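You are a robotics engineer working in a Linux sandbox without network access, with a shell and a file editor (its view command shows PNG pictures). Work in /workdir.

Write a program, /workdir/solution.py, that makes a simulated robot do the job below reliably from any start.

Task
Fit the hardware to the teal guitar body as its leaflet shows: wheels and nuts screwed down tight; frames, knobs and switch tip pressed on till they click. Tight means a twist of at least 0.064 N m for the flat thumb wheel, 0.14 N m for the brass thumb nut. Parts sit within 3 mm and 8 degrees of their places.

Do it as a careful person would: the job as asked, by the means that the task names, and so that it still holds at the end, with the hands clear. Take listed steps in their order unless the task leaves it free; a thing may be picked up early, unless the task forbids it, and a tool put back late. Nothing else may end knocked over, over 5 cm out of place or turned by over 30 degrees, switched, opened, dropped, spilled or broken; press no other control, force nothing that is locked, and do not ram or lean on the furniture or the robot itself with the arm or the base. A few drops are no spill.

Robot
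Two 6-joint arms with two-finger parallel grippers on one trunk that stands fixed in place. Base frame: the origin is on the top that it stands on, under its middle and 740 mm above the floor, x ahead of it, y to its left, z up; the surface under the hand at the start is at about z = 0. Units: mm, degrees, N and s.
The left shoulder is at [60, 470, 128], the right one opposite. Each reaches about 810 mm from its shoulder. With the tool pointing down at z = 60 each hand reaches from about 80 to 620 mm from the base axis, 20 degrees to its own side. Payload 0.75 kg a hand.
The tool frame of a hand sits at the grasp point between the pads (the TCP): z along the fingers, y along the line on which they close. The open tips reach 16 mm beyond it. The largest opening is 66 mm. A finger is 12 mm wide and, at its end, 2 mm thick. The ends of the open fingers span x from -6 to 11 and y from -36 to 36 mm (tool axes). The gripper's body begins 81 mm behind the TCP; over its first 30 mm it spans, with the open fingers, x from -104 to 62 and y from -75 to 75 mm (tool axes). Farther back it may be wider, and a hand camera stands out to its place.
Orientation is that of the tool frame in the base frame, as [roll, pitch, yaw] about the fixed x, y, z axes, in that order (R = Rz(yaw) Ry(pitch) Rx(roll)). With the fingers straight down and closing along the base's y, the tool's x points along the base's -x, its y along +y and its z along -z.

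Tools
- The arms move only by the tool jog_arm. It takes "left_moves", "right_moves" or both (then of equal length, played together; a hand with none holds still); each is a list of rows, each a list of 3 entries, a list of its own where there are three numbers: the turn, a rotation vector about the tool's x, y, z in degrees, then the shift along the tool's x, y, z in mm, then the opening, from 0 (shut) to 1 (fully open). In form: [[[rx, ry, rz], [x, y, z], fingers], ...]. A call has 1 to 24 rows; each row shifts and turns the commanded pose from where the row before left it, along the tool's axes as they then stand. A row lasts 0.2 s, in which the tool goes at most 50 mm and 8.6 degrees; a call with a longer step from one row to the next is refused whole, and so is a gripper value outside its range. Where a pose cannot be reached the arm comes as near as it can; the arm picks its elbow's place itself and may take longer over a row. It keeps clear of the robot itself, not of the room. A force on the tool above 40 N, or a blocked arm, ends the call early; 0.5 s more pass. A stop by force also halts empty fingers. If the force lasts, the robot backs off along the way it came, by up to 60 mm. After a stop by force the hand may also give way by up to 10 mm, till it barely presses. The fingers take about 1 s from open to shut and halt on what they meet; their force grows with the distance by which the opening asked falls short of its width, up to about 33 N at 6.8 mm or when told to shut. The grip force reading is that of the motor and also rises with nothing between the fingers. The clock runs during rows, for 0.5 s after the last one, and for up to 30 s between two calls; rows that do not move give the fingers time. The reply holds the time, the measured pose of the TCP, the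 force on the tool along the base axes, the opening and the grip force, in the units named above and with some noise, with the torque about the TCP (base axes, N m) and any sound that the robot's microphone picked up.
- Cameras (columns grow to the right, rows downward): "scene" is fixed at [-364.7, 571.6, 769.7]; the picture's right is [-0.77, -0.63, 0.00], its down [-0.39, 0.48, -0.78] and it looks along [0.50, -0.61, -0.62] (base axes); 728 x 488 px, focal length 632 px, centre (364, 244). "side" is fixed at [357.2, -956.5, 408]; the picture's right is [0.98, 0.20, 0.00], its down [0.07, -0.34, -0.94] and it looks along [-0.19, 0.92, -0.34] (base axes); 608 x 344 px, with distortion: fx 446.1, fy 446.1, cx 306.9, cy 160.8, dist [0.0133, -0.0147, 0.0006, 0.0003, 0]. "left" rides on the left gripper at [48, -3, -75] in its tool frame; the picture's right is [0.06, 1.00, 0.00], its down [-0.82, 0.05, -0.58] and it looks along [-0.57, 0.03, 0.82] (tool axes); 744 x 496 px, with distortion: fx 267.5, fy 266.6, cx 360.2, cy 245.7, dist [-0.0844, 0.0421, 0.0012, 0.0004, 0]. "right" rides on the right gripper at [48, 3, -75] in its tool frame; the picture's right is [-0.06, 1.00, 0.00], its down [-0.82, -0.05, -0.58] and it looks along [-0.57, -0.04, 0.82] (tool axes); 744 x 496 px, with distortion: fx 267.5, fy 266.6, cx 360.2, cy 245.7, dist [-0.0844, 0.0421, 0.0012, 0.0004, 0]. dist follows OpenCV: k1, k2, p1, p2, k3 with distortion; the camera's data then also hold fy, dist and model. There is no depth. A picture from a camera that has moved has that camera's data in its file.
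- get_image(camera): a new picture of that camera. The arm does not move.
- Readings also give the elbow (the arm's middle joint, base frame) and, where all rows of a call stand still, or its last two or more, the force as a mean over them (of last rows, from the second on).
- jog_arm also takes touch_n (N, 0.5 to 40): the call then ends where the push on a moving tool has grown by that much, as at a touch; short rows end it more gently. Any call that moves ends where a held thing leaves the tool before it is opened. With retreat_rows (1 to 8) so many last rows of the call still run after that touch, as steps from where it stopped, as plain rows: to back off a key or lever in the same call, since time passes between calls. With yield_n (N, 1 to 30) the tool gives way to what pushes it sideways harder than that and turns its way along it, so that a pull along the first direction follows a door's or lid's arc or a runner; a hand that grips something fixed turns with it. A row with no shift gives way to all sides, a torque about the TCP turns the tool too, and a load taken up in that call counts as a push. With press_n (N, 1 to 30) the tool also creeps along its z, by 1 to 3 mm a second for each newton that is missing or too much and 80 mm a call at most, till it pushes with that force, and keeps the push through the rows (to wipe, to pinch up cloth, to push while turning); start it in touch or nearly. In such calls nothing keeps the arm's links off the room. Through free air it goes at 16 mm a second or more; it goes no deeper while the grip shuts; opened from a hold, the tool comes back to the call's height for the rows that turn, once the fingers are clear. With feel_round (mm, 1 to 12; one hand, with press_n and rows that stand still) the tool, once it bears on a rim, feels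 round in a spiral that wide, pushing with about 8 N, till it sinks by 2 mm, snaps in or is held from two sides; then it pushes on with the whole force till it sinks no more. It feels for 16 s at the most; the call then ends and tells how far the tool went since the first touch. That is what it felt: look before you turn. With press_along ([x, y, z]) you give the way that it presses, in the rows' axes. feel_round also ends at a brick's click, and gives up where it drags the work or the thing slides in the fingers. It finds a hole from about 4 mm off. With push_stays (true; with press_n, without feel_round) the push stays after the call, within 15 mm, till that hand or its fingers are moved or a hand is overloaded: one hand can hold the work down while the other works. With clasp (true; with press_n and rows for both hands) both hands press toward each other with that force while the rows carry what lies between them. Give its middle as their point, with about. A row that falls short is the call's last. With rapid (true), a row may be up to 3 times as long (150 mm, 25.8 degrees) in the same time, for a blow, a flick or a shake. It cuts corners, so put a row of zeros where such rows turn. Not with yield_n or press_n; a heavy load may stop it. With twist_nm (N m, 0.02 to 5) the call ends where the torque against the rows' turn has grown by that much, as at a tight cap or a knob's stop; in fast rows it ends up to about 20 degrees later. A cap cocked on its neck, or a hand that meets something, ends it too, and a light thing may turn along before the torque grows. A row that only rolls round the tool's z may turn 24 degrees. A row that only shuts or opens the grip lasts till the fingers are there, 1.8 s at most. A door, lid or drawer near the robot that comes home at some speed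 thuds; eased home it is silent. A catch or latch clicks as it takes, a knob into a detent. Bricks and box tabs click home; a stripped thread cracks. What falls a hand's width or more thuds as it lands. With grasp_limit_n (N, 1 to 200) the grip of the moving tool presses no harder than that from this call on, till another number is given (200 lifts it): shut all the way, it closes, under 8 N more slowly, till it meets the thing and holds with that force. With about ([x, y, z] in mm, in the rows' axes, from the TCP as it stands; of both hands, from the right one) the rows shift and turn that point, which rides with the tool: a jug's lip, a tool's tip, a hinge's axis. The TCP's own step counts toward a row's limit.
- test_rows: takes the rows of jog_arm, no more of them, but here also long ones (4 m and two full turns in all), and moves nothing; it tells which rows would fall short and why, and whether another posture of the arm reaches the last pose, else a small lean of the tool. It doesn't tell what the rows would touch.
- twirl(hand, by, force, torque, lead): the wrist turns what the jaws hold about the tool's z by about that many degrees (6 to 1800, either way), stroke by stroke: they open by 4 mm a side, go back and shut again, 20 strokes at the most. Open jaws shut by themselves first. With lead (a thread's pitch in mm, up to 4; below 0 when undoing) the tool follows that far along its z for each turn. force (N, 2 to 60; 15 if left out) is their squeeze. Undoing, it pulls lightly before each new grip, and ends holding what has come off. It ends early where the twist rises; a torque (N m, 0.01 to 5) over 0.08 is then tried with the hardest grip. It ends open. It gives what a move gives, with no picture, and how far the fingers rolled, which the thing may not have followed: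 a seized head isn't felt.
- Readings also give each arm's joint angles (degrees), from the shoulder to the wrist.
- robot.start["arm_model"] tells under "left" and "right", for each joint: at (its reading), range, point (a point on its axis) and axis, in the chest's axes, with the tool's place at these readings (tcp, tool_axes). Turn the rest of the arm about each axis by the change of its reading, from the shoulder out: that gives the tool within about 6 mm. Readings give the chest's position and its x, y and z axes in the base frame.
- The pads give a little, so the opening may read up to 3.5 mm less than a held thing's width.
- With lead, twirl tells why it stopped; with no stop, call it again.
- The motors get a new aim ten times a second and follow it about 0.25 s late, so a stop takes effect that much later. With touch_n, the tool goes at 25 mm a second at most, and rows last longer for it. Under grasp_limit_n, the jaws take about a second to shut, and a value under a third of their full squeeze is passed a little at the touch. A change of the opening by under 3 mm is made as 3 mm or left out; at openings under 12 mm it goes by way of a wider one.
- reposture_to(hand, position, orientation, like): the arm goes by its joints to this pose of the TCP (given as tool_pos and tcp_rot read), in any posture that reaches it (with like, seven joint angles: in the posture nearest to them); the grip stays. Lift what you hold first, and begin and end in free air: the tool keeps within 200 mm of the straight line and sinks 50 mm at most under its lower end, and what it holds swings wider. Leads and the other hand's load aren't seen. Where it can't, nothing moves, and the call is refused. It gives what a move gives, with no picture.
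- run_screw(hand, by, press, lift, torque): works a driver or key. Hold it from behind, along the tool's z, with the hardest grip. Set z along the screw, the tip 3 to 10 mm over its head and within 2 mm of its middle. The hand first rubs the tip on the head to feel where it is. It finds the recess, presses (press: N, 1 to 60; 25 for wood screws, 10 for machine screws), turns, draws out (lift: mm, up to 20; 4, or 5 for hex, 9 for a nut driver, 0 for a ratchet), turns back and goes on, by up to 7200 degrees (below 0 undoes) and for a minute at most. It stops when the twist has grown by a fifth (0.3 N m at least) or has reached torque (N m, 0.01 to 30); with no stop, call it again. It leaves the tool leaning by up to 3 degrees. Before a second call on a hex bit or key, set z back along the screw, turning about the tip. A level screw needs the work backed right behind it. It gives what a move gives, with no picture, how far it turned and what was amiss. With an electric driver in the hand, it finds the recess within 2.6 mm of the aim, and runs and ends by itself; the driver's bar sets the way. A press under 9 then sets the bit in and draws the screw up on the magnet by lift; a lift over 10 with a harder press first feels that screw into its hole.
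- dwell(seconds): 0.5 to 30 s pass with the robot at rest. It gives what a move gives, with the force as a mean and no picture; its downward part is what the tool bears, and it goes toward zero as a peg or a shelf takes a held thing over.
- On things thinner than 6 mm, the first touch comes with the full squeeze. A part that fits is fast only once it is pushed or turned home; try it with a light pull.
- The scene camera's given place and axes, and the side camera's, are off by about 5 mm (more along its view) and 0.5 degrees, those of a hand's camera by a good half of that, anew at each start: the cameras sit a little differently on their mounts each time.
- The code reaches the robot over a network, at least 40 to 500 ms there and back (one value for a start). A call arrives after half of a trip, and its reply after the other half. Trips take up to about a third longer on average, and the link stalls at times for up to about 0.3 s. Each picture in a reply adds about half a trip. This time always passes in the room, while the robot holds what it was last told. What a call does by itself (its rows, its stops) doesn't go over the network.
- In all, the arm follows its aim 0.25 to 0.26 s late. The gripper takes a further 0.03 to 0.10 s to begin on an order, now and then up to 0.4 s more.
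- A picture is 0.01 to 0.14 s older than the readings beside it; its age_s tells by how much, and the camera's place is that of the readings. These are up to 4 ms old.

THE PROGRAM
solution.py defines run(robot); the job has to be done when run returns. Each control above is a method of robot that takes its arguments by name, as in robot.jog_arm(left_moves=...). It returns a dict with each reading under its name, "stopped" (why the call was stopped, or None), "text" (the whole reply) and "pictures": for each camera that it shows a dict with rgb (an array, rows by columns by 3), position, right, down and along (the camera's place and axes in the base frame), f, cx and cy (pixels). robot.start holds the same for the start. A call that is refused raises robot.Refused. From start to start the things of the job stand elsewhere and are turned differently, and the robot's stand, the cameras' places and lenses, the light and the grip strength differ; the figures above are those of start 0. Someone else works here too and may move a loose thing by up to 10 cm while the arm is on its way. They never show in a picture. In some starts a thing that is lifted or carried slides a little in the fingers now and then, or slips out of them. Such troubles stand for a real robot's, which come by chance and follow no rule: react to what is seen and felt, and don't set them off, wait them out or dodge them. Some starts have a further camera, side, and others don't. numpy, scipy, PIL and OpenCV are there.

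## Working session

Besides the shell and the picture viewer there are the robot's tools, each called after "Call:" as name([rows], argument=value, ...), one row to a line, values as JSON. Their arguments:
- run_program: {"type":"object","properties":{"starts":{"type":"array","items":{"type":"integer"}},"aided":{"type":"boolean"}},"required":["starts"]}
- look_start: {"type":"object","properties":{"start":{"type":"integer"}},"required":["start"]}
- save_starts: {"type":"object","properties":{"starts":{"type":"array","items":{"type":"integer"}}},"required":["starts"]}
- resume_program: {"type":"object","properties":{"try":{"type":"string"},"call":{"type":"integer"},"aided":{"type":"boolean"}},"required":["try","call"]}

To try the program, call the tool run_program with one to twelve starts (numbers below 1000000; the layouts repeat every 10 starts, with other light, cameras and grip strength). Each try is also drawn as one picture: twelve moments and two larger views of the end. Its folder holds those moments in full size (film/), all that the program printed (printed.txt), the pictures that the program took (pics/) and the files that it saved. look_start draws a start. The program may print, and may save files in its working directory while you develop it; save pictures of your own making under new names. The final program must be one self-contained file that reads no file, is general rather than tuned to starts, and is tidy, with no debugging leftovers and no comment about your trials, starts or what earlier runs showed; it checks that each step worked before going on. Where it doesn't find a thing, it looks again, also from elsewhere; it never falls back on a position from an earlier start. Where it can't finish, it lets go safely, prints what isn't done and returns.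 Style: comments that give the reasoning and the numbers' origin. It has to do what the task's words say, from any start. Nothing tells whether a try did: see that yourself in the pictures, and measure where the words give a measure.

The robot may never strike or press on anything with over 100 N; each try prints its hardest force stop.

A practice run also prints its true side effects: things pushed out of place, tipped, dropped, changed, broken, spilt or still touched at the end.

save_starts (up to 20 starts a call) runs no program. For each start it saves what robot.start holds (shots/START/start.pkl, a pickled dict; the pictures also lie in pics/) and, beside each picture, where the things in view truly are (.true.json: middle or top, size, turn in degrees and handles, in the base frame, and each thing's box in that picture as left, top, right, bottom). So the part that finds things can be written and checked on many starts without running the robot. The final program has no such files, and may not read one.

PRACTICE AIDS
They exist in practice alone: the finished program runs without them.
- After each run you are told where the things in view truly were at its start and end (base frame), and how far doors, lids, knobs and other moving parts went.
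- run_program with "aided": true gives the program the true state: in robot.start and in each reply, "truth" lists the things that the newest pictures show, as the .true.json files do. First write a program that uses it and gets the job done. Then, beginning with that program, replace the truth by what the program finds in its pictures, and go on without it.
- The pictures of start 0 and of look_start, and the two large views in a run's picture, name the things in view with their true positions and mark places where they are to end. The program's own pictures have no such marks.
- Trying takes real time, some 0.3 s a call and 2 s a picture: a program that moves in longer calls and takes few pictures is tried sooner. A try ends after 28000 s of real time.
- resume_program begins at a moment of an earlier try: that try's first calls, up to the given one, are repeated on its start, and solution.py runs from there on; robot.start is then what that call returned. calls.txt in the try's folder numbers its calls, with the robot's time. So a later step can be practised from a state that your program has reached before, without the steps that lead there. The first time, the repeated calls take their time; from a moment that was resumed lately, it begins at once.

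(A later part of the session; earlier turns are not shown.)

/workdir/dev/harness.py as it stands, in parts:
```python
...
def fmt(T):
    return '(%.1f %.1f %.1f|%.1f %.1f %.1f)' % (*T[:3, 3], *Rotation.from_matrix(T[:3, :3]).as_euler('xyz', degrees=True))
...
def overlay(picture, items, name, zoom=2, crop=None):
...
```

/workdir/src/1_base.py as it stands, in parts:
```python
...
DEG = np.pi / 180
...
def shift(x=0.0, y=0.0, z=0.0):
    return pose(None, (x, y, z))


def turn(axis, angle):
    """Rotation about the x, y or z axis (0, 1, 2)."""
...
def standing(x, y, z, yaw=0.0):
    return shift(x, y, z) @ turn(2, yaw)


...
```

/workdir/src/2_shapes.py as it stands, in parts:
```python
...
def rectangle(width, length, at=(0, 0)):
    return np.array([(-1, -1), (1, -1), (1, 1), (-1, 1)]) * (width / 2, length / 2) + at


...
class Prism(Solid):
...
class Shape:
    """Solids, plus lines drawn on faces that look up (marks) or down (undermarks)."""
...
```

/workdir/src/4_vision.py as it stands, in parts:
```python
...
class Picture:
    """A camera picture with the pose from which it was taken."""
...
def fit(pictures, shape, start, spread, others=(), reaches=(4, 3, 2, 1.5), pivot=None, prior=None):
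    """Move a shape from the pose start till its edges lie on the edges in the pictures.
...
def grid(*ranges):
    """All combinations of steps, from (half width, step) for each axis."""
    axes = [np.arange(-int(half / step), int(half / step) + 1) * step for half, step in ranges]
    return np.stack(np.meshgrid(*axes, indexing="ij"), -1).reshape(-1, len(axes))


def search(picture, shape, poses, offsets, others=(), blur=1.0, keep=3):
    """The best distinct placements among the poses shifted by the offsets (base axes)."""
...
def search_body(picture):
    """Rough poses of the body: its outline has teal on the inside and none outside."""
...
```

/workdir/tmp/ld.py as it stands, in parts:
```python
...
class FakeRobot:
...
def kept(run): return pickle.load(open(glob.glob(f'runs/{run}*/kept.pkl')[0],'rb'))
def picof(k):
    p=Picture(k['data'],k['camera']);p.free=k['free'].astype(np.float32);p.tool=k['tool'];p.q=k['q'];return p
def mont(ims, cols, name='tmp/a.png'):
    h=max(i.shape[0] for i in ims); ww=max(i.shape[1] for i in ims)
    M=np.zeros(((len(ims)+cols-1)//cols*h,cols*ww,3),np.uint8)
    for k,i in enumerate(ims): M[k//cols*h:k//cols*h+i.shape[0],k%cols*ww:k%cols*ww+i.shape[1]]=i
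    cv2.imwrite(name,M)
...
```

```bash
cd /workdir; cat src/5_arm.py; cat mk.sh dev/harness.py dev/common.py dev/x8.py; cat tmp/ld.py tmp/n.sh tmp/show.py tmp/raw.py
```

```text
# ---------------------------------------------------------------- arms

# Link lengths and joint ranges are those of robot.start["arm_model"], less a few degrees.
UPPER_ARM, ELBOW_OFFSET, FOREARM, HAND = 300.0, 59.55, 300.0, 199.7
JOINT_AXES = (2, 1, 1, 0, 1, 0)
JOINT_RANGES = np.array([(-170, -100, 14, -170, -100, -170), (170, 67, 174, 170, 122, 170)]) * DEG
LINKS = [np.eye(4), np.eye(4), shift(ELBOW_OFFSET, 0, UPPER_ARM) @ turn(1, -np.pi / 2),
         shift(FOREARM), np.eye(4), np.eye(4)]
FLANGE = shift(HAND) @ turn(1, np.pi / 2)
# Friction lets each joint trail its aim by about this much (measured by turning back).
FRICTION = np.array([0.25, 0.5, 0.45, 0.15, 0.2, 0.2]) * DEG
EAGERNESS = 2.0
FULL_OPENING = 66.0


class Trouble(Exception):
    """A step did not work; the message says what was seen or felt."""


def between(A, B, count):
    """Poses on the straight way from A to B, without A."""
    spin = to_vector(inv(A) @ B)[3:]
    return [pose((A @ from_vector(np.r_[0, 0, 0, s * spin]))[:3, :3],
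                 A[:3, 3] + s * (B[:3, 3] - A[:3, 3])) for s in np.arange(1, count + 1) / count]


class Arm:
    """One arm with its camera.

    The motors' readings are off from the true angles by offsets, which the Survey finds.
    Poses that go in and out of this class are true ones; q holds the angles as read.
    """

    def __init__(self, robot, side):
        self.robot, self.side = robot, side
        start = robot.start
        self.shoulder = np.add(start["arm_model"][side]["point"][1], start["chest position"])
        self.offsets, self.lag = np.zeros(6), np.zeros(6)
        self.opening = FULL_OPENING
        self.take_readings(robot.dwell(seconds=0.5))
        self.mount = self.told_mount = inv(self.tool) @ Picture(self.snap()).told

    def frames(self, q):
        """The frames of the six joints, then the tool's."""
        frames = [shift(*self.shoulder)]
        for link, axis, angle in zip(LINKS, JOINT_AXES, q):
            frames.append(frames[-1] @ link @ turn(axis, angle))
        return frames[1:] + [frames[-1] @ FLANGE]

    def forward(self, q):
        return self.frames(q)[-1]

    def inverse(self, T):
        """Joint angles with the elbow up; beyond its reach the arm is stretched toward T."""
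        wrist = T[:3, 3] - HAND * T[:3, 2] - self.shoulder
        upper, bend = np.hypot(UPPER_ARM, ELBOW_OFFSET), np.arctan2(ELBOW_OFFSET, UPPER_ARM)
        d = np.clip(norm(wrist), 10, upper + FOREARM - 1e-6)
        at_shoulder = np.arccos((upper ** 2 + d ** 2 - FOREARM ** 2) / (2 * upper * d))
        at_elbow = np.arccos((upper ** 2 + FOREARM ** 2 - d ** 2) / (2 * upper * FOREARM))
        q1 = np.arctan2(wrist[1], wrist[0])
        q2 = np.arctan2(norm(wrist[:2]), wrist[2]) - at_shoulder - bend
        q3 = np.pi - at_elbow + bend
        M = inv(turn(2, q1) @ turn(1, q2 + q3 - np.pi / 2)) @ T @ inv(FLANGE)
        return np.array([q1, q2, q3, np.arctan2(M[1, 0], -M[2, 0]),
                         np.arccos(np.clip(M[0, 0], -1, 1)), np.arctan2(M[0, 1], M[0, 2])])

    def angles(self, T):
        """The readings at which the tool is truly at T."""
        return self.inverse(T) - self.offsets

    def reaches(self, T):
        q = self.angles(T)
        return bool(np.all(q > JOINT_RANGES[0]) and np.all(q < JOINT_RANGES[1]))

    @property
    def tool(self):
        return self.forward(self.q + self.offsets)

    def take_readings(self, reply):
        read = {key[len(self.side) + 1:]: value for key, value in reply.items()
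                if key.startswith(self.side + "_")}
        rotation = Rotation.from_euler("xyz", read["tcp_rot"], degrees=True).as_matrix()
        self.q = self.inverse(pose(rotation, read["tool_pos"]))
        self.width = read["width"]
        self.force = np.array(read.get("mean force", read["force"]))
        self.twist = -np.dot(read["moment"], rotation[:, 2])
        self.text, self.stopped = reply["text"], reply["stopped"]

    def rows(self, path):
        """Rows that take the readings along a path of angles, and the lag that they leave.

        A joint that turns back stands still till its aim has crossed the friction, so the
        aim is put ahead of it; only by a part for small turns, or the arm hunts to and fro.
        """
        rows, q, lag = [], self.q, self.lag
        for goal in path:
            ahead = np.clip(lag + EAGERNESS * (goal - q), -FRICTION, FRICTION)
            step = to_vector(inv(self.forward(q + lag)) @ self.forward(goal + ahead))
            rows.append([list(step[3:] / DEG), list(step[:3]), self.opening / FULL_OPENING])
            q, lag = goal, ahead
        return rows, lag

    def follow(self, path, rest=1, **options):
        """Play a path of angles; True if nothing stopped the arm."""
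        path = list(path) + [path[-1] if len(path) else self.q] * rest
        for first in range(0, len(path), 24):
            piece = path[first:first + 24]
            rows, lag = self.rows(piece)
            self.take_readings(self.robot.jog_arm(**{self.side + "_moves": rows}, **options))
            # What a sliding joint misses is sag; a resting one has taken it up as lag.
            resting = np.clip(piece[-1] + lag - self.q, -FRICTION, FRICTION)
            self.lag = np.where(np.abs(lag) < FRICTION, resting, lag)
            if self.stopped:
                return False
        return True

    def line(self, T, pace=25.0, start=None):
        """Angles along a straight way to T, pace mm a row at the most."""
        start = self.tool if start is None else start
        step = to_vector(inv(start) @ T)
        count = int(max(norm(step[:3]) / pace, norm(step[3:]) / (6 * DEG))) + 1
        return [self.angles(P) for P in between(start, T, count)]

    def swing(self, A, B):
        """Angles from A to B with all joints turning evenly, which stays within their ranges."""
        a, b = self.angles(A), self.angles(B)
        marks = [self.forward(q) for q in np.linspace(a, b, 9)]
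        steps = np.array([to_vector(inv(P) @ Q) for P, Q in zip(marks, marks[1:])])
        count = 8 * max(norm(steps[:, :3], axis=1).max() / 38, norm(steps[:, 3:], axis=1).max() / (7 * DEG))
        return list(np.linspace(a, b, int(count) + 2)[1:])

    def allows(self, poses):
        """Whether the arm can pass these poses without meeting the robot itself."""
        if not all(self.reaches(T) for T in poses):
            return False
        rows, _ = self.rows([self.angles(T) for T in poses])
        return "short" not in self.robot.test_rows(**{self.side + "_moves": rows})["text"]

    def move(self, T, pace=25.0, **options):
        return self.follow(self.line(T, pace), **options)

    def ease(self, T, way, heights=(14, 7, 0), tolerance=1.5):
        """Come down to T from the direction way, in steps; gives the distance that remains.

        A joint at rest breaks loose with a jump of 0.2 to 0.4 degrees, so nudging to and fro
        is no use.  Steps in one direction keep the joints sliding, each makes up for the
        last one's miss, and a poor landing is tried again from above.
        """
        for height in heights:
            self.move(shift(*np.multiply(way, height)) @ T)
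        for slack in (0, 0.3, 0.6):
            if norm(self.tool[:3, 3] - T[:3, 3]) < tolerance + slack:
                break
            self.follow([self.angles(shift(*np.multiply(way, h)) @ T) for h in (9, 18, 18, 12, 6, 0)])
        return norm(self.tool[:3, 3] - T[:3, 3])

    def roll(self, angle, pace=24 * DEG, rest=1, **options):
        """Turn the tool about its own z, which takes the last joint alone."""
        count = int(abs(angle) / pace) + 1
        steps = [angle / count / DEG] * count + [0] * rest
        rows = [[[0, 0, step], [0, 0, 0], self.opening / FULL_OPENING] for step in steps]
        self.take_readings(self.robot.jog_arm(**{self.side + "_moves": rows}, **options))
        self.lag[5] = np.sign(angle) * FRICTION[5]
        return not self.stopped

    def set_fingers(self, opening, **options):
        rest = 2 + int(abs(min(opening, FULL_OPENING) - self.width) / 12)
        self.opening = float(np.clip(opening, 0, FULL_OPENING))
        self.follow([], rest, **options)

    def snap(self):
        return self.robot.get_image(camera=self.side)["pictures"][self.side]

    def look(self):
        picture = Picture(self.snap())
        picture.q = self.inverse(picture.told @ inv(self.told_mount))
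        self.locate(picture)
        picture.mask_fingers(self.mount, self.width)
        return picture

    def locate(self, picture):
        picture.tool = self.forward(picture.q + self.offsets)
        picture.camera = picture.tool @ self.mount


class Survey:
    """The body's pose and both arms' joint offsets, from all pictures of the body so far."""

    # Doubts before any picture: the body lies level on its mat; the readings are some degrees off.
    BODY_DOUBT = [100, 100, 1.0, 0.05 * DEG, 0.05 * DEG, 1]
    OFFSET_DOUBT = [1.5 * DEG] * 6
    # What constant offsets leave unexplained in a picture's pose.
    SCATTER = np.diag(np.square([0.3] * 3 + [0.1 * DEG] * 3))

    def __init__(self, arms, body):
        self.arms, self.body, self.sights = arms, body, []

    def add(self, arm, picture, found):
        """Take in a fit of the body, made with the body as its pivot."""
        weight = inv(inv(found.information + 1e-6 * np.eye(6)) + self.SCATTER)
        self.sights.append((arm, picture.q, arm.mount @ inv(picture.camera) @ found.pose, weight))
        for _ in range(2):
            self.improve()

    def improve(self):
        level = standing(*self.body[:2, 3], BODY_HEIGHT, heading(self.body))
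        normal = np.diag(1 / np.r_[self.BODY_DOUBT, self.OFFSET_DOUBT * len(self.arms)] ** 2)
        gradient = normal @ np.concatenate([to_vector(inv(level) @ self.body)]
                                           + [arm.offsets for arm in self.arms])
        to_body = inv(self.body)
        for arm, q, seen, weight in self.sights:
            frames = to_body @ np.array(arm.frames(q + arm.offsets))
            axes, first = frames[range(6), :3, JOINT_AXES], 6 + 6 * self.arms.index(arm)
            J = np.zeros((6, len(normal)))
            J[:, :6] = -np.eye(6)
            J[:, first:first + 6] = np.c_[np.cross(frames[:6, :3, 3], axes), axes].T
            normal += J.T @ weight @ J
            gradient += J.T @ weight @ to_vector(frames[6] @ seen)
        step = -np.linalg.solve(normal, gradient).reshape(-1, 6)
        self.body = self.body @ from_vector(step[0])
        for arm, change in zip(self.arms, step[1:]):
            arm.offsets = arm.offsets + change
#!/bin/bash
# usage: mk.sh [dev script]  -> builds solution.py
cd /workdir
if [ -z "$1" ]; then cat src/[0-9]*.py > solution.py; else cat src/[0-9]*.py dev/harness.py "$@" > solution.py; fi
python3 -m py_compile solution.py && wc -l solution.py


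# ================================================================ DEV ONLY
import pickle, time, traceback, os
np.set_printoptions(precision=2, suppress=True, linewidth=220)
class Spy:
    def __init__(s, robot):
        s._r = robot; s.start = robot.start; s.Refused = robot.Refused; s.log = []; s.n = 0; s.truth = {}; s.notes = open('notes.txt', 'w')
        s.take(robot.start)
    def take(s, r):
        s.last_truth = r.get('truth')
    def __getattr__(s, name):
        f = getattr(s._r, name)
        def g(**k):
            t = time.time()
            try: r = f(**k)
            except s.Refused as e:
                s.n += 1; note('REFUSED', name, e); raise
            s.n += 1
            if name == 'get_image': s.take(r)
            s.log.append((s.n, name, k, {a: b for a, b in r.items() if a != 'pictures'} if isinstance(r, dict) else r))
            if name != 'get_image':
                txt = r['text'] if isinstance(r, dict) else str(r)
                ex = [l for l in txt.split('\n') if l and not l.startswith(('left_', 'right_', 'chest', 'clock')) and 'joints allow' not in l]
                if ex or r.get('stopped'): note('  <', name if name != 'jog_arm' else '', *(f'{a}={np.round(b, 2) if a != "hand" else b}' for a, b in k.items() if not a.endswith('moves')), short(' | '.join(ex) or str(r.get('stopped'))))
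            return r
        return g
SPY = None
def short(t):
    for a, b in (('; the commanded pose is now the measured one', ' [cmd=meas]'), ("; the commanded pose now lies on the row's line, as far along as the tool got", ' [cmd on line]'), ('stopped in row', 'row'), (' (right hand)', ''), (' (left hand)', ''), ('tool went since the first touch', 'went'), ('the force on the tool changed by as much as was asked', 'touch'), ('the torque grew by the amount asked', 'twist'), ('it sank and bears again, or is held from two sides', 'sank')): t = t.replace(a, b)
    return t[:400]
def note(*a):
    print(f'[{SPY.n}]' if SPY else '', *a, file=SPY.notes if SPY else None, flush=True)
def fmt(T):
    return '(%.1f %.1f %.1f|%.1f %.1f %.1f)' % (*T[:3, 3], *Rotation.from_matrix(T[:3, :3]).as_euler('xyz', degrees=True))
def fv(T):
    v = to_vector(T); return '(%.2f %.2f %.2f|%.2f %.2f %.2f)' % (*v[:3], *(v[3:] / DEG))
def overlay(picture, items, name, zoom=2, crop=None):
    im = (255 * (picture.lens['rgb'] / 255.) ** .7).astype(np.uint8)[:, :, ::-1]
    im = cv2.resize(im, None, fx=zoom, fy=zoom, interpolation=cv2.INTER_CUBIC)
    for k, (shape, T) in enumerate(items):
        pts, _ = visible_edges(picture, shape, T, [it for j, it in enumerate(items) if j != k and hasattr(it[0], 'hides')])
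        for u, v in (picture.pixels(apply(T, pts)) + .5) * zoom - .5:
            cv2.circle(im, (int(u * 8), int(v * 8)), 6, [(0, 0, 255), (255, 0, 255), (0, 255, 0), (255, 128, 0)][k % 4], -1, cv2.LINE_AA, 3)
    if crop: im = im[crop[1] * zoom:crop[3] * zoom, crop[0] * zoom:crop[2] * zoom]
    cv2.putText(im, str(name), (4, 16), 0, .55, (0, 255, 255), 1)
    if name: cv2.imwrite(f'o_{SPY.n if SPY else 0:04d}_{name}.jpg', im, [1, 88])
    return im
KEPT = []
def keep(picture, tag='', **extra):
    KEPT.append(dict(n=SPY.n, tag=tag, data=picture.lens, camera=picture.camera, tool=getattr(picture, 'tool', None), q=getattr(picture, 'q', None), free=picture.free > .5, truth=SPY.last_truth, **extra))
def dev(main):
    def run(robot):
        global SPY
        SPY = Spy(robot); t = time.time(); c = time.process_time()
        try: main(SPY)
        except Exception: note(traceback.format_exc()); print(traceback.format_exc()[-700:])
        finally:
            note('real %.0f cpu %.0f' % (time.time() - t, time.process_time() - c))
            pickle.dump(SPY.log, open('log.pkl', 'wb')); pickle.dump(KEPT, open('kept.pkl', 'wb'))
    return run
def aim(target, yaw, distance, pitch=0):
    R = turn(2, yaw) @ turn(1, pitch) @ DOWN
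    return shift(*(np.array(target) - apply(R, np.array([48, 0, -75]) + distance * np.array([-.33, 0, .944])))) @ R
def travel(arm, T, height=140):
    A = arm.tool
    up, over = shift(z=max(0, height - A[2, 3])) @ A, shift(z=max(0, height - T[2, 3])) @ T
    while not arm.reaches(up) and up[2, 3] > A[2, 3]: up = shift(z=-10) @ up
    while not arm.reaches(over) and over[2, 3] > T[2, 3]: over = shift(z=-10) @ over
    arm.follow(arm.line(up, 35) + arm.swing(up, over) + arm.line(T, 35, over))
def home(arm): travel(arm, standing(300, 400 * np.sign(arm.shoulder[1]), 200) @ DOWN)
def setup(robot, sides=('right', 'left')):
    arms = [Arm(robot, s) for s in ('left', 'right')]
    for arm in arms:
        arm.mount, sup = find_mount(robot.start['pictures'][arm.side], arm.told_mount, arm.width); note(arm.side, sup, fv(inv(arm.told_mount) @ arm.mount))
        home(arm)
    S = Survey(arms, search_body(Picture(robot.start['pictures']['scene'])))
    for arm, sg in ((arms[1], 1), (arms[0], -1)):
        if arm.side not in sides: continue
        V = [((0, -40), 45, 260), ((0, -70), 100, 200), ((-70, -60), 0, 170), ((30, -60), 60, 150), ((-80, -90), 130, 150)] if sg > 0 else [((0, 110), 45, 260), ((0, 90), 100, 200), ((-60, 110), 0, 170), ((50, 120), 60, 150), ((-60, 100), 130, 150)]
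        for i, (at, yaw, d) in enumerate(V):
            T = aim(apply(S.body, (*at, 0)), sg * yaw * DEG, d)
            if not arm.reaches(T): note('skip'); continue
            travel(arm, T, 0)
            pic = arm.look(); keep(pic, 'body')
            B = search_body(pic) if i == 0 else S.body
            f = fit([pic], BODY, B, [10, 10, 10, .07, .07, .07], reaches=(16, 12, 8, 5, 3, 2, 1.5), prior=S.body)
            note(arm.side, i, fv(inv(S.body) @ f.pose), round(f.support, 2), f.count)
            if f.support > .75: S.add(arm, pic, f)
        note('    ', fmt(S.body), arm.offsets / DEG)
        home(arm)
    return arms, S
def truths(robot):
    T = {}
    for t in robot.start['truth']: T.setdefault(t['name'], []).append(standing(*t['centre'][:2], t['foot_top_z'][0], t['yaw'] * DEG))
    return T
PAD = 16.2
def crop(p, items, at, r, name, size=420):
    uv = p.pixels(np.array([at]))[0]; z = size / 2 / r
    M = np.array([[z, 0, z * (r - uv[0])], [0, z, z * (r - uv[1])]])
    im = cv2.warpAffine((255 * (p.lens['rgb'] / 255) ** .7).astype(np.uint8)[:, :, ::-1], M, (size, size), flags=cv2.INTER_CUBIC)
    for k, (shape, T) in enumerate(items):
        pts, _ = visible_edges(p, shape, T, [it for j, it in enumerate(items) if j != k])
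        for u, v in p.pixels(apply(T, pts)) @ M[:, :2].T + M[:, 2]: cv2.circle(im, (int(u * 8), int(v * 8)), 7, [(0, 0, 255), (255, 0, 255), (0, 255, 0)][k % 3], -1, cv2.LINE_AA, 3)
    cv2.putText(im, f'{SPY.n} {name}', (3, 14), 0, .5, (0, 255, 255), 1); cv2.imwrite(f'c_{SPY.n:04d}.png', im)
def find(arm, shape, P, yaw_doubt, half=7):
    pic = arm.look()
    c = search(pic, shape, [P], grid((half, .7), (half, .7), (0, 1)))
    f = max((fit([pic], shape, T, [5, 5, 1.5, .01, .01, yaw_doubt]) for T in c), key=lambda f: f.support)
    note('find', fmt(f.pose), round(f.support, 2), f.count); keep(pic, 'find', P=f.pose); crop(pic, [(shape, f.pose)], f.pose[:3, 3], 110, 'find')
    return f.pose
def state(arm, tag, ref=None):
    note(tag, fmt(arm.tool) if ref is None else fv(inv(ref[0]) @ arm.tool @ ref[1]), 'w', arm.width, 'F', arm.force)
UP = (0, 0, 1)
def tru(name, at):
    ts = [t for t in SPY.log[-1][3].get('truth', []) if name in t['name']] or [t for t in SPY.last_truth if name in t['name']]
    if not ts: return 'not seen'
    t = min(ts, key=lambda t: norm(np.array(t['centre'][:2]) - at[:2])); return f"{t['centre']} yaw {t['yaw']} tilt {t['tilt']} z {t['foot_top_z']}"
def pick(arm, shape, P, G, width, yaw_doubt=1e-4, **k):
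    arm.opening = min(66, width + 14)
    travel(arm, shift(z=45) @ P @ G)
    P = find(arm, shape, P, yaw_doubt)
    arm.move(shift(z=24) @ P @ G)
    P = find(arm, shape, P, yaw_doubt, 2)
    note('ease', arm.ease(P @ G, UP)); state(arm, 'at grasp', (P @ G, np.eye(4)))
    arm.set_fingers(0, **k); state(arm, 'closed', (P @ G, np.eye(4)))
    grip = inv(arm.tool) @ P
    arm.move(shift(z=25) @ arm.tool, 8); state(arm, 'lifted')
    return grip
def in_hand(arm, pic, shape, grip, spread):
    f = fit([pic], shape, pic.tool @ grip, spread)
    g = inv(pic.tool) @ f.pose
    note('in hand', fv(inv(grip) @ g), round(f.support, 2), f.count)
    return g
def align(arm, S, shape, grip, place, gap, spread, others=()):
    B = S.body
    travel(arm, shift(z=gap + 24) @ B @ place @ inv(grip))
    g0 = grip
    for h in (16, 9):
        arm.move(shift(z=gap + h) @ B @ place @ inv(grip))
        pic = arm.look(); grip = in_hand(arm, pic, shape, g0, spread)
        f = fit([pic], BODY, B, [2, 2, 2, .01, .01, .01], [(shape, pic.tool @ grip)] + [(s, B @ p) for s, p in others], reaches=(5, 3, 2, 1.5))
        note('body', fv(inv(B @ place) @ f.pose @ place), round(f.support, 2), f.count, ' part rel', fv(inv(f.pose @ place) @ pic.tool @ grip))
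        keep(pic, 'align', P=pic.tool @ grip, B=f.pose)
        B = f.pose
    crop(pic, [(shape, pic.tool @ grip), (BODY, f.pose)], (pic.tool @ grip)[:3, 3], 110, 'align')
    note('ease', arm.ease(shift(z=gap) @ B @ place @ inv(grip), UP, (0,)))
    return B @ place, grip
def snapshot(arm, at, name, r=110):
    pic = arm.look(); keep(pic, name); crop(pic, [], at, r, name)
def screw(R, X, grip, name, target, destroy):
    def st(tag): note(tag, (R.tool[:3, 3] - X[:3, 3]), 'J6 %.0f' % (R.q[5] / DEG), 'w', R.width, 'tw %.2f' % R.twist, tru(name, X[:3, 3]))
    z = (R.tool @ grip)[2, 3] + PAD + 1
    st('in')
    for k in range(8):
        R.set_fingers(26); R.roll(-160 * DEG - R.q[5])
        H = standing(*X[:2, 3], z, heading(R.tool @ DOWN)) @ DOWN
        if norm(H[:3, 3] - R.tool[:3, 3]) > 2.2: st('back'); R.ease(H, UP, ())
        R.set_fingers(0); st('shut')
        ok = R.roll(320 * DEG, twist_nm=0.1); st('roll'); z -= .7
        if not ok: break
    if R.q[5] > 60 * DEG: R.set_fingers(26); R.roll(-160 * DEG - R.q[5]); R.set_fingers(0); st('shut')
    for k in range(3):
        ok = R.roll(44 * DEG, 2 * DEG, twist_nm=target); st('slow')
        if not ok: break
    if destroy:
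        R.set_fingers(26); R.roll(-160 * DEG - R.q[5]); R.set_fingers(0); st('shut'); tw = []
        for k in range(20): R.roll(6 * DEG, 3.1 * DEG); tw.append(R.twist)
        note(np.array(tw)); st('forced'); R.roll(200 * DEG); st('forced')
    R.set_fingers(27); st('open'); R.move(shift(z=40) @ R.tool, 10); snapshot(R, X[:3, 3], 'after'); st('left')
def nearest_yaw(P, G, want):
    return min((P @ turn(2, a) for a in (0, np.pi)), key=lambda Q: abs(wrap(heading(Q @ G @ DOWN) - want)))
def insert(R, X, grip, name, press=5):
    ref = X, grip; state(R, 'hover', ref)
    R.follow([], 10, press_n=press, feel_round=3); R.lag *= 0; state(R, 'feel', ref); note(tru(name, X[:3, 3])); snapshot(R, X[:3, 3], 'feel')
def main(robot):
    (L, R), S = setup(robot, ['right'])
    T = truths(robot)
    for i in (0, 1):
        P = standing(*T['flat thumb wheel'][i][:3, 3], 20 * DEG)
        grip = pick(R, WHEEL, P, shift(x=0, z=PAD + 0.5) @ DOWN, 19)
        X, grip = align(R, S, WHEEL, grip, standing(*BRIDGE_POSTS[i], BRIDGE_POST.top, 50 * DEG), 3, [1, 1, .7, .02, .02, 1e-4])
        insert(R, X, grip, 'wheel'); screw(R, X, grip, 'wheel', .16, i)
    for name, shape, y, w, top in (('black tailpiece', TAILPIECE, -94, 19, 24.4), ('silver bridge', BRIDGE, -46, 14, 23.2)):
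        G = shift(z=PAD + 2) @ turn(2, np.pi / 2) @ DOWN @ shift(x=-3)
        P = nearest_yaw(T[name][0], G, 0.3)
        grip = pick(R, shape, P, G, w, .05)
        X, grip = align(R, S, shape, grip, standing(0, y, top, -np.pi / 2), 3, [1, 1, .7, .03, .02, .02])
        insert(R, X, grip, name)
        R.set_fingers(w + 10); R.move(shift(z=40) @ R.tool, 10); snapshot(R, X[:3, 3], 'after'); note(tru(name, X[:3, 3]))
    for i in (0, 1):
        P = standing(*T['brass thumb nut'][i][:3, 3], 20 * DEG)
        grip = pick(R, NUT, P, shift(x=0, z=PAD + 3) @ DOWN, 19)
        X, grip = align(R, S, NUT, grip, standing(*TAIL_STUDS[i], TAIL_STUD.top, 50 * DEG), 3, [1, 1, .7, .02, .02, 1e-4])
        insert(R, X, grip, 'nut'); screw(R, X, shift(z=-2) @ grip, 'nut', .24, i)
    P = standing(*T['black guitar knob'][0][:3, 3], 20 * DEG)
    grip = pick(R, KNOB, P, shift(x=1, z=PAD + 3) @ DOWN, 25)
    X, grip = align(R, S, KNOB, grip, standing(*POTS[2], POT.top, 50 * DEG), 3, [1, 1, .7, .02, .02, 1e-4])
    insert(R, X, grip, 'knob')
    for f in (10, 16, 22, 28): R.follow([], 8, press_n=f); state(R, 'press', (X, grip)); note(tru('knob', X[:3, 3]))
    R.set_fingers(36); R.move(shift(z=40) @ R.tool, 10); snapshot(R, X[:3, 3], 'after')
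    home(R)
run = dev(main)
import pickle,glob,sys,time,os
os.chdir('/workdir')
for f in sorted(glob.glob('src/[0-9]*.py')): exec(compile(open(f).read(),f,'exec'))
exec(open('dev/harness.py').read())
class FakeRobot:
    def __init__(s,n=0): s.start=pickle.load(open(f'shots/{n}/start.pkl','rb'))
def log(run): return pickle.load(open(glob.glob(f'runs/{run}*/log.pkl')[0],'rb'))
def kept(run): return pickle.load(open(glob.glob(f'runs/{run}*/kept.pkl')[0],'rb'))
def picof(k):
    p=Picture(k['data'],k['camera']);p.free=k['free'].astype(np.float32);p.tool=k['tool'];p.q=k['q'];return p
def mont(ims, cols, name='tmp/a.png'):
    h=max(i.shape[0] for i in ims); ww=max(i.shape[1] for i in ims)
    M=np.zeros(((len(ims)+cols-1)//cols*h,cols*ww,3),np.uint8)
    for k,i in enumerate(ims): M[k//cols*h:k//cols*h+i.shape[0],k%cols*ww:k%cols*ww+i.shape[1]]=i
    cv2.imwrite(name,M)
FakeRobot.dwell=lambda s,**k:s.start
FakeRobot.get_image=lambda s,**k:s.start
cat /workdir/runs/$1*/notes.txt | sed 's/  */ /g; s/\.0\([],| )]\)/\1/g' | cut -c1-${2:-200}
import sys,glob,cv2,numpy as np
run=glob.glob(f'/workdir/runs/{sys.argv[1]}*')[0]
rs=[[int(x) for x in (a.split('-')*2)[:2]] for a in sys.argv[2:]] or [(0,9999)]
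fs=[f for f in sorted(glob.glob(run+'/c_*.*')) if any(lo<=int(f.split('c_')[-1][:4])<=hi for lo,hi in rs)][:30]
ims=[cv2.imread(f) for f in fs];cols=3 if len(ims)<=6 else 4 if len(ims)<=12 else 5
h=max(i.shape[0] for i in ims);w=max(i.shape[1] for i in ims);M=np.zeros(((len(ims)+cols-1)//cols*h,cols*w,3),np.uint8)
for k,i in enumerate(ims): M[k//cols*h:k//cols*h+i.shape[0],k%cols*w:k%cols*w+i.shape[1]]=i
cv2.imwrite('/workdir/tmp/a.png',M)
exec(open('tmp/ld.py').read())
rs=[[int(x) for x in (a.split('-')*2)[:2]] for a in sys.argv[2:]]
for n,name,k,r in log(sys.argv[1]):
    if name in('get_image','test_rows') or not any(a<=n<=b for a,b in rs): continue
    s='left' if 'left_moves' in k else 'right'; rows=k.get(s+'_moves',[])
    print(n,len(rows),np.sum([r_[1] for r_ in rows],0).round(1),np.sum([r_[0] for r_ in rows],0).round(1),{a:b for a,b in k.items() if 'moves' not in a},r[s+'_tool_pos'],r[s+'_tcp_rot'],r[s+'_width'],r[s+'_force'],'t',r['clock'])
```

View /workdir/start0/pics/000_scene.png

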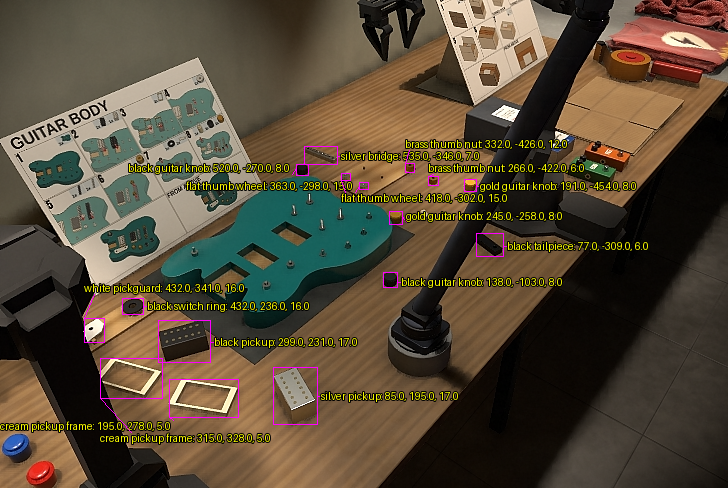

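```bash
cd /workdir; cat > tmp/t4.py <<'E'
exec(open('tmp/ld.py').read())
K=kept('009')
ims=[]
for i in (10,12,14,53,55,57,59,37,39):
    p=picof(K[i]); ims.append(overlay(p,[], '',1)); cv2.putText(ims[-1],str(i),(4,20),0,.7,(0,255,255),2)
mont(ims,3)
print(K[10].keys()); print(K[10]['truth'][0])
E
python3 tmp/t4.py; ls runs shots shots/0 shots/0/* | head -70
```

```text
dict_keys(['n', 'tag', 'data', 'camera', 'tool', 'q', 'free', 'truth', 'P'])
{'name': 'silver pickup', 'centre': [85.0, 195.0, 17.0], 'size': [38.0, 70.0, 34.0], 'yaw': 68.0, 'tilt': 0, 'foot_top_z': [0.0, 34.0]}
shots/0/start.pkl

runs:
002_start1
003_start0
004_start3
005_start0
006_start0
007_start0
008_start0
009_start0
010_start0
011_start0
012_start0
013_start0
014_start0
015_start8
016_start8

shots:
0
1
10
11
12
13
14
15
16
17
18
19
2
3
4
5
6
7
8
9

shots/0:
pics
start.pkl

shots/0/pics:
000_left.json
000_left.png
000_left.true.json
000_right.json
000_right.png
000_right.true.json
000_scene.json
000_scene.png
000_scene.true.json
000_side.json
000_side.png
000_side.true.json
```

View /workdir/tmp/a.png

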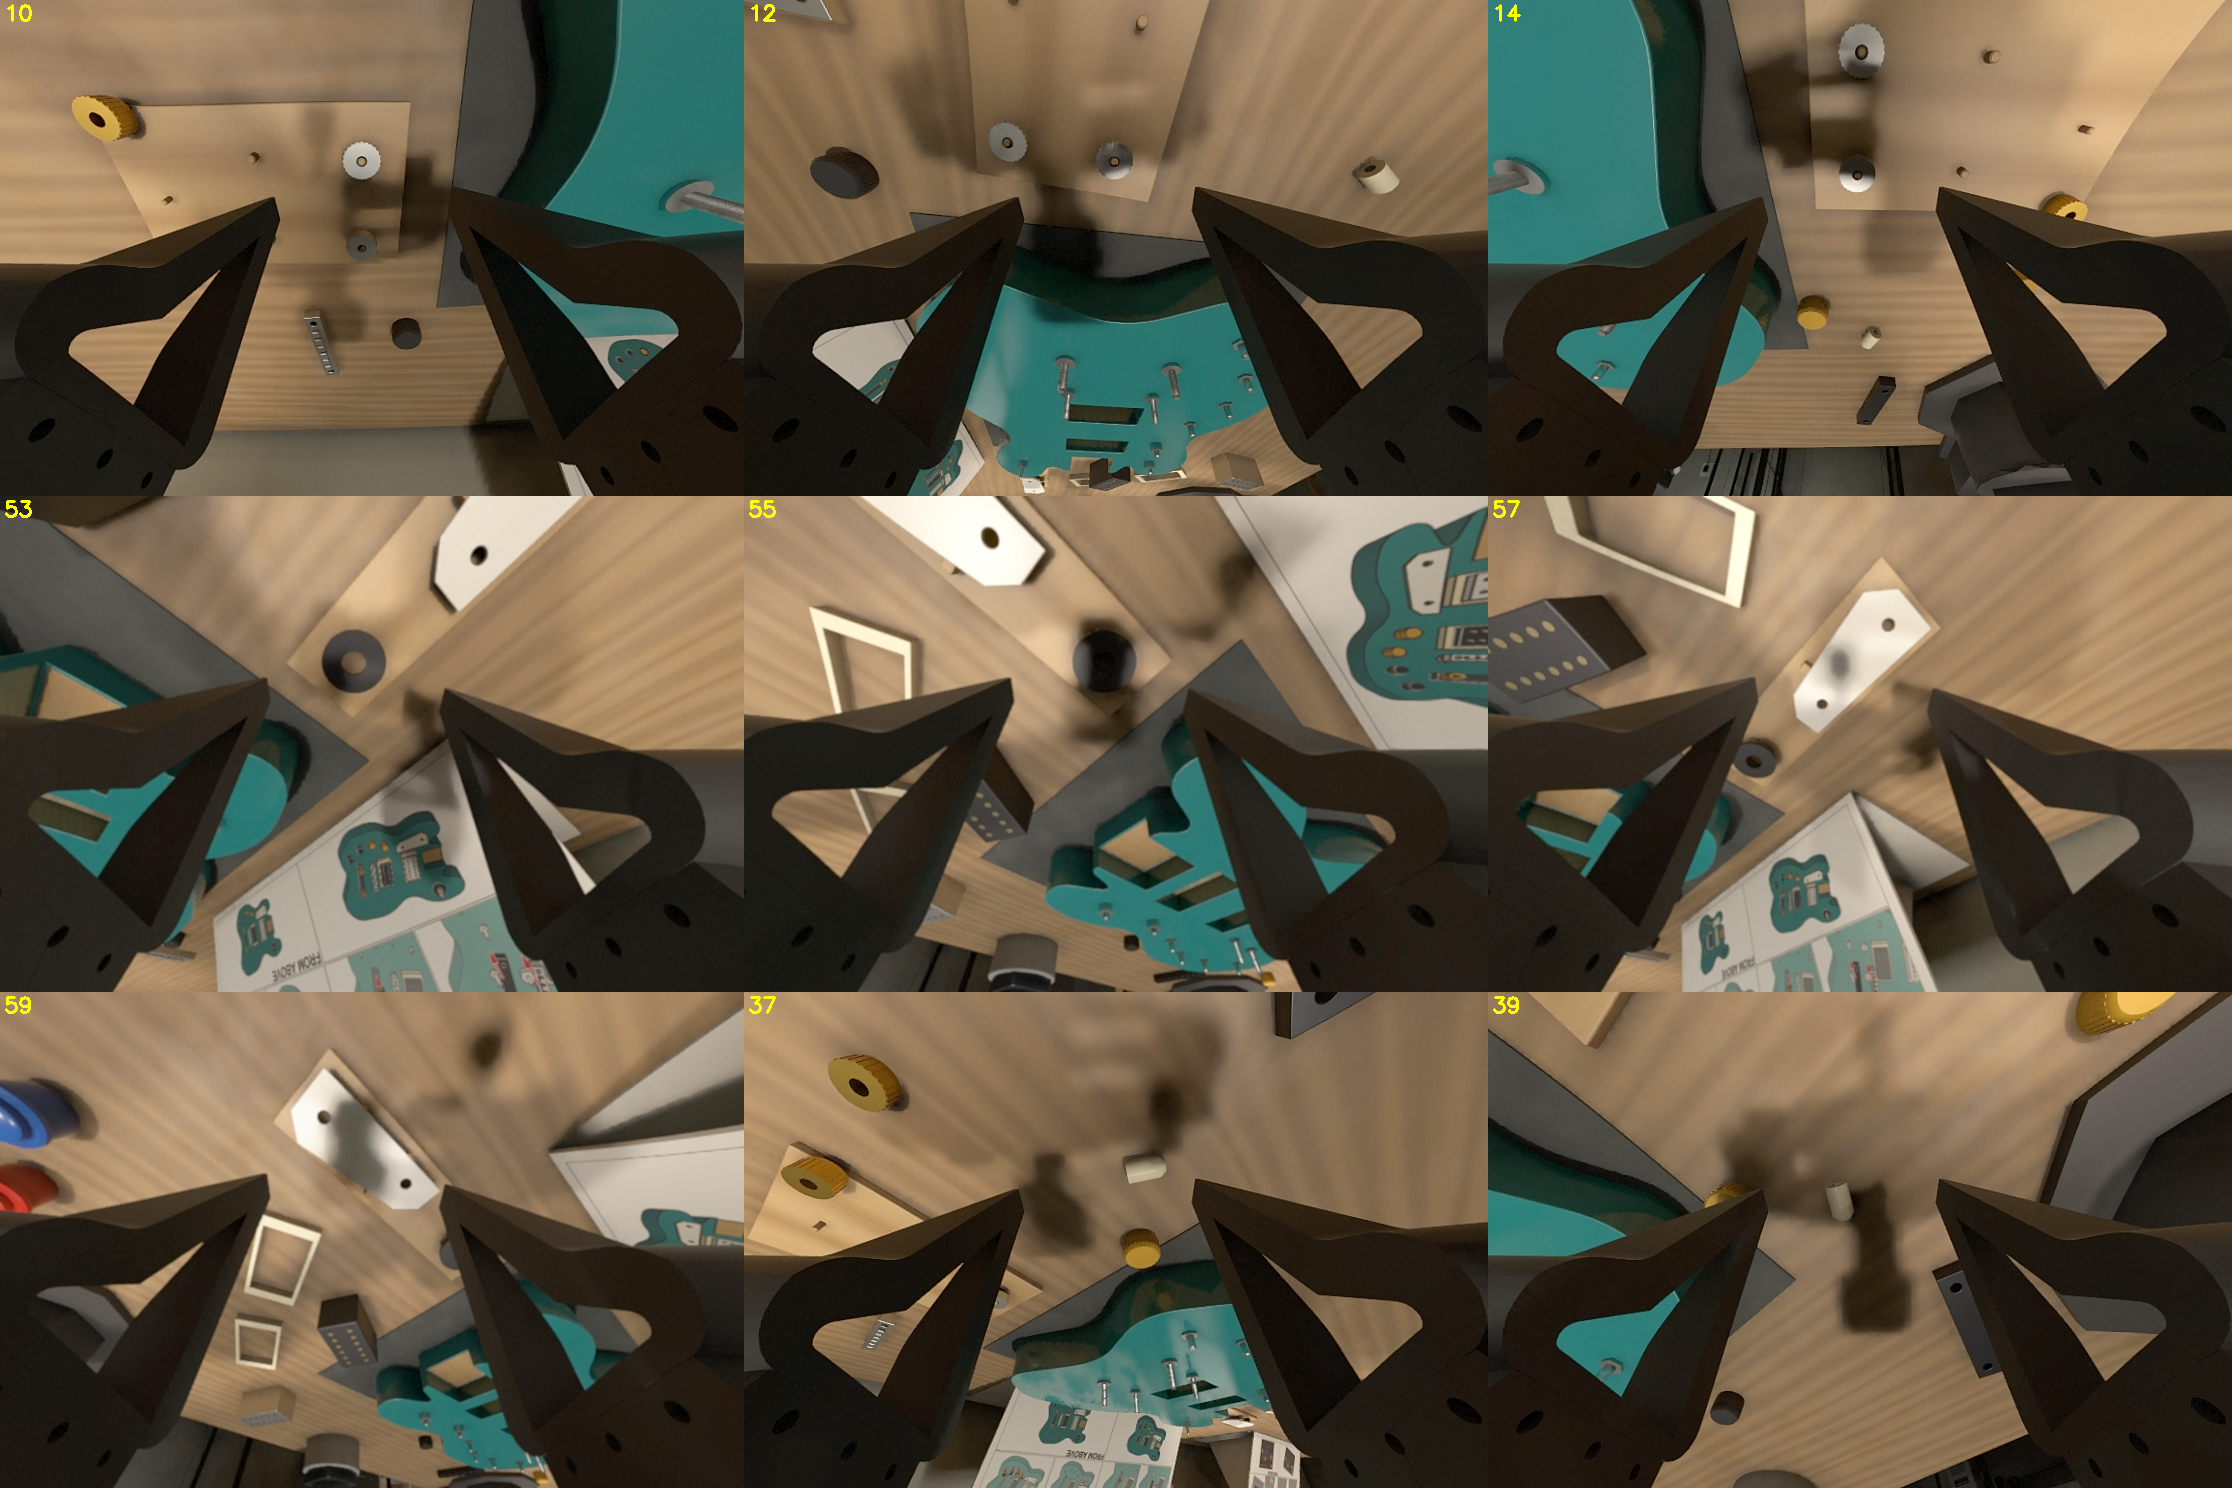

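```bash
cd /workdir; cat > tmp/t4.py <<'E'
exec(open('tmp/ld.py').read())
def card(w=430,h=277): return Shape([Prism(rectangle(h,w,(h/2,0)),-1,0,"top")])
ims=[]
for n in range(20):
    st=FakeRobot(n).start; p=Picture(st['pictures']['scene']); B=search_body(p)
    t=time.time()
    poses=[standing(B[0,3]+190,0,0,a*DEG)@turn(1,-56*DEG) for a in range(-16,17,2)]
    c=search(p,card(),poses,grid((80,3),(120,3),(0,1)),blur=1.5)
    f=max((fit([p],card(),T,[20,20,8,.02,.05,.1],pivot=shift(*T[:3,3])) for T in c),key=lambda f:f.support)
    print(n,fmt(B),fmt(f.pose),round(f.support,2),f.count,round(time.time()-t,1))
    if n<6: ims.append(overlay(p,[(card(),f.pose)],'',1))
mont(ims,3)
E
python3 tmp/t4.py
```

```text
0 (338.0 -72.0 42.0|0.0 0.0 2.5) (547.4 16.4 -12.4|-1.1 -60.0 2.6) 0.92 705 0.3
1 (338.0 -56.0 42.0|0.0 0.0 0.0) (538.4 90.7 -2.7|-1.6 -55.6 -2.1) 0.48 435 0.2
2 (346.0 -64.0 42.0|0.0 0.0 0.0) (562.8 -15.8 3.1|1.5 -60.1 -0.5) 0.79 706 0.2
3 (346.0 -60.0 42.0|0.0 0.0 -2.5) (509.9 -50.3 -14.0|-1.2 -56.0 1.4) 0.89 531 0.2
4 (334.0 -68.0 42.0|0.0 0.0 0.0) (527.1 -16.3 9.9|-2.0 -57.2 2.5) 0.74 641 0.2
5 (350.0 -64.0 42.0|0.0 0.0 0.0) (569.6 57.8 4.2|0.3 -59.6 -0.5) 0.75 706 0.2
6 (346.0 -64.0 42.0|0.0 0.0 0.0) (576.1 104.3 -7.6|1.9 -59.5 0.2) 0.83 475 0.2
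7 (338.0 -56.0 42.0|0.0 0.0 0.0) (555.6 -43.4 11.8|0.5 -60.0 -3.1) 0.78 706 0.2
8 (354.0 -72.0 42.0|0.0 0.0 0.0) (559.5 -31.6 13.6|-1.2 -60.7 0.8) 0.76 706 0.2
9 (342.0 -44.0 42.0|0.0 0.0 0.0) (530.7 12.1 1.0|0.2 -59.9 1.2) 0.74 493 0.2
10 (338.0 -64.0 42.0|0.0 0.0 2.5) (544.9 28.2 -8.8|-0.7 -60.2 2.6) 0.98 706 0.2
11 (338.0 -72.0 42.0|0.0 0.0 2.5) (563.9 -7.8 6.8|-0.4 -60.1 -0.8) 0.75 706 0.2
12 (334.0 -52.0 42.0|0.0 0.0 2.5) (570.2 84.1 -5.3|0.6 -55.8 -17.0) 0.5 396 0.2
13 (334.0 -64.0 42.0|0.0 0.0 5.0) (538.6 -54.8 5.6|0.2 -55.9 0.7) 0.7 588 0.2
14 (330.0 -56.0 42.0|0.0 0.0 0.0) (525.9 -5.7 4.0|-0.3 -56.7 1.5) 0.71 618 0.2
15 (334.0 -60.0 42.0|0.0 0.0 0.0) (538.4 62.6 5.9|-0.3 -54.2 -0.5) 0.69 706 0.2
16 (342.0 -56.0 42.0|0.0 0.0 2.5) (533.5 -26.0 12.6|-1.1 -57.6 0.2) 0.74 697 0.2
17 (346.0 -72.0 42.0|0.0 0.0 0.0) (563.5 53.8 0.4|0.2 -56.7 -2.9) 0.57 491 0.2
18 (342.0 -68.0 42.0|0.0 0.0 0.0) (524.5 -3.7 -1.6|0.2 -60.3 -0.3) 0.99 497 0.2
19 (338.0 -72.0 42.0|0.0 0.0 0.0) (529.5 -3.1 -6.6|-0.3 -60.0 2.1) 0.99 520 0.2
```

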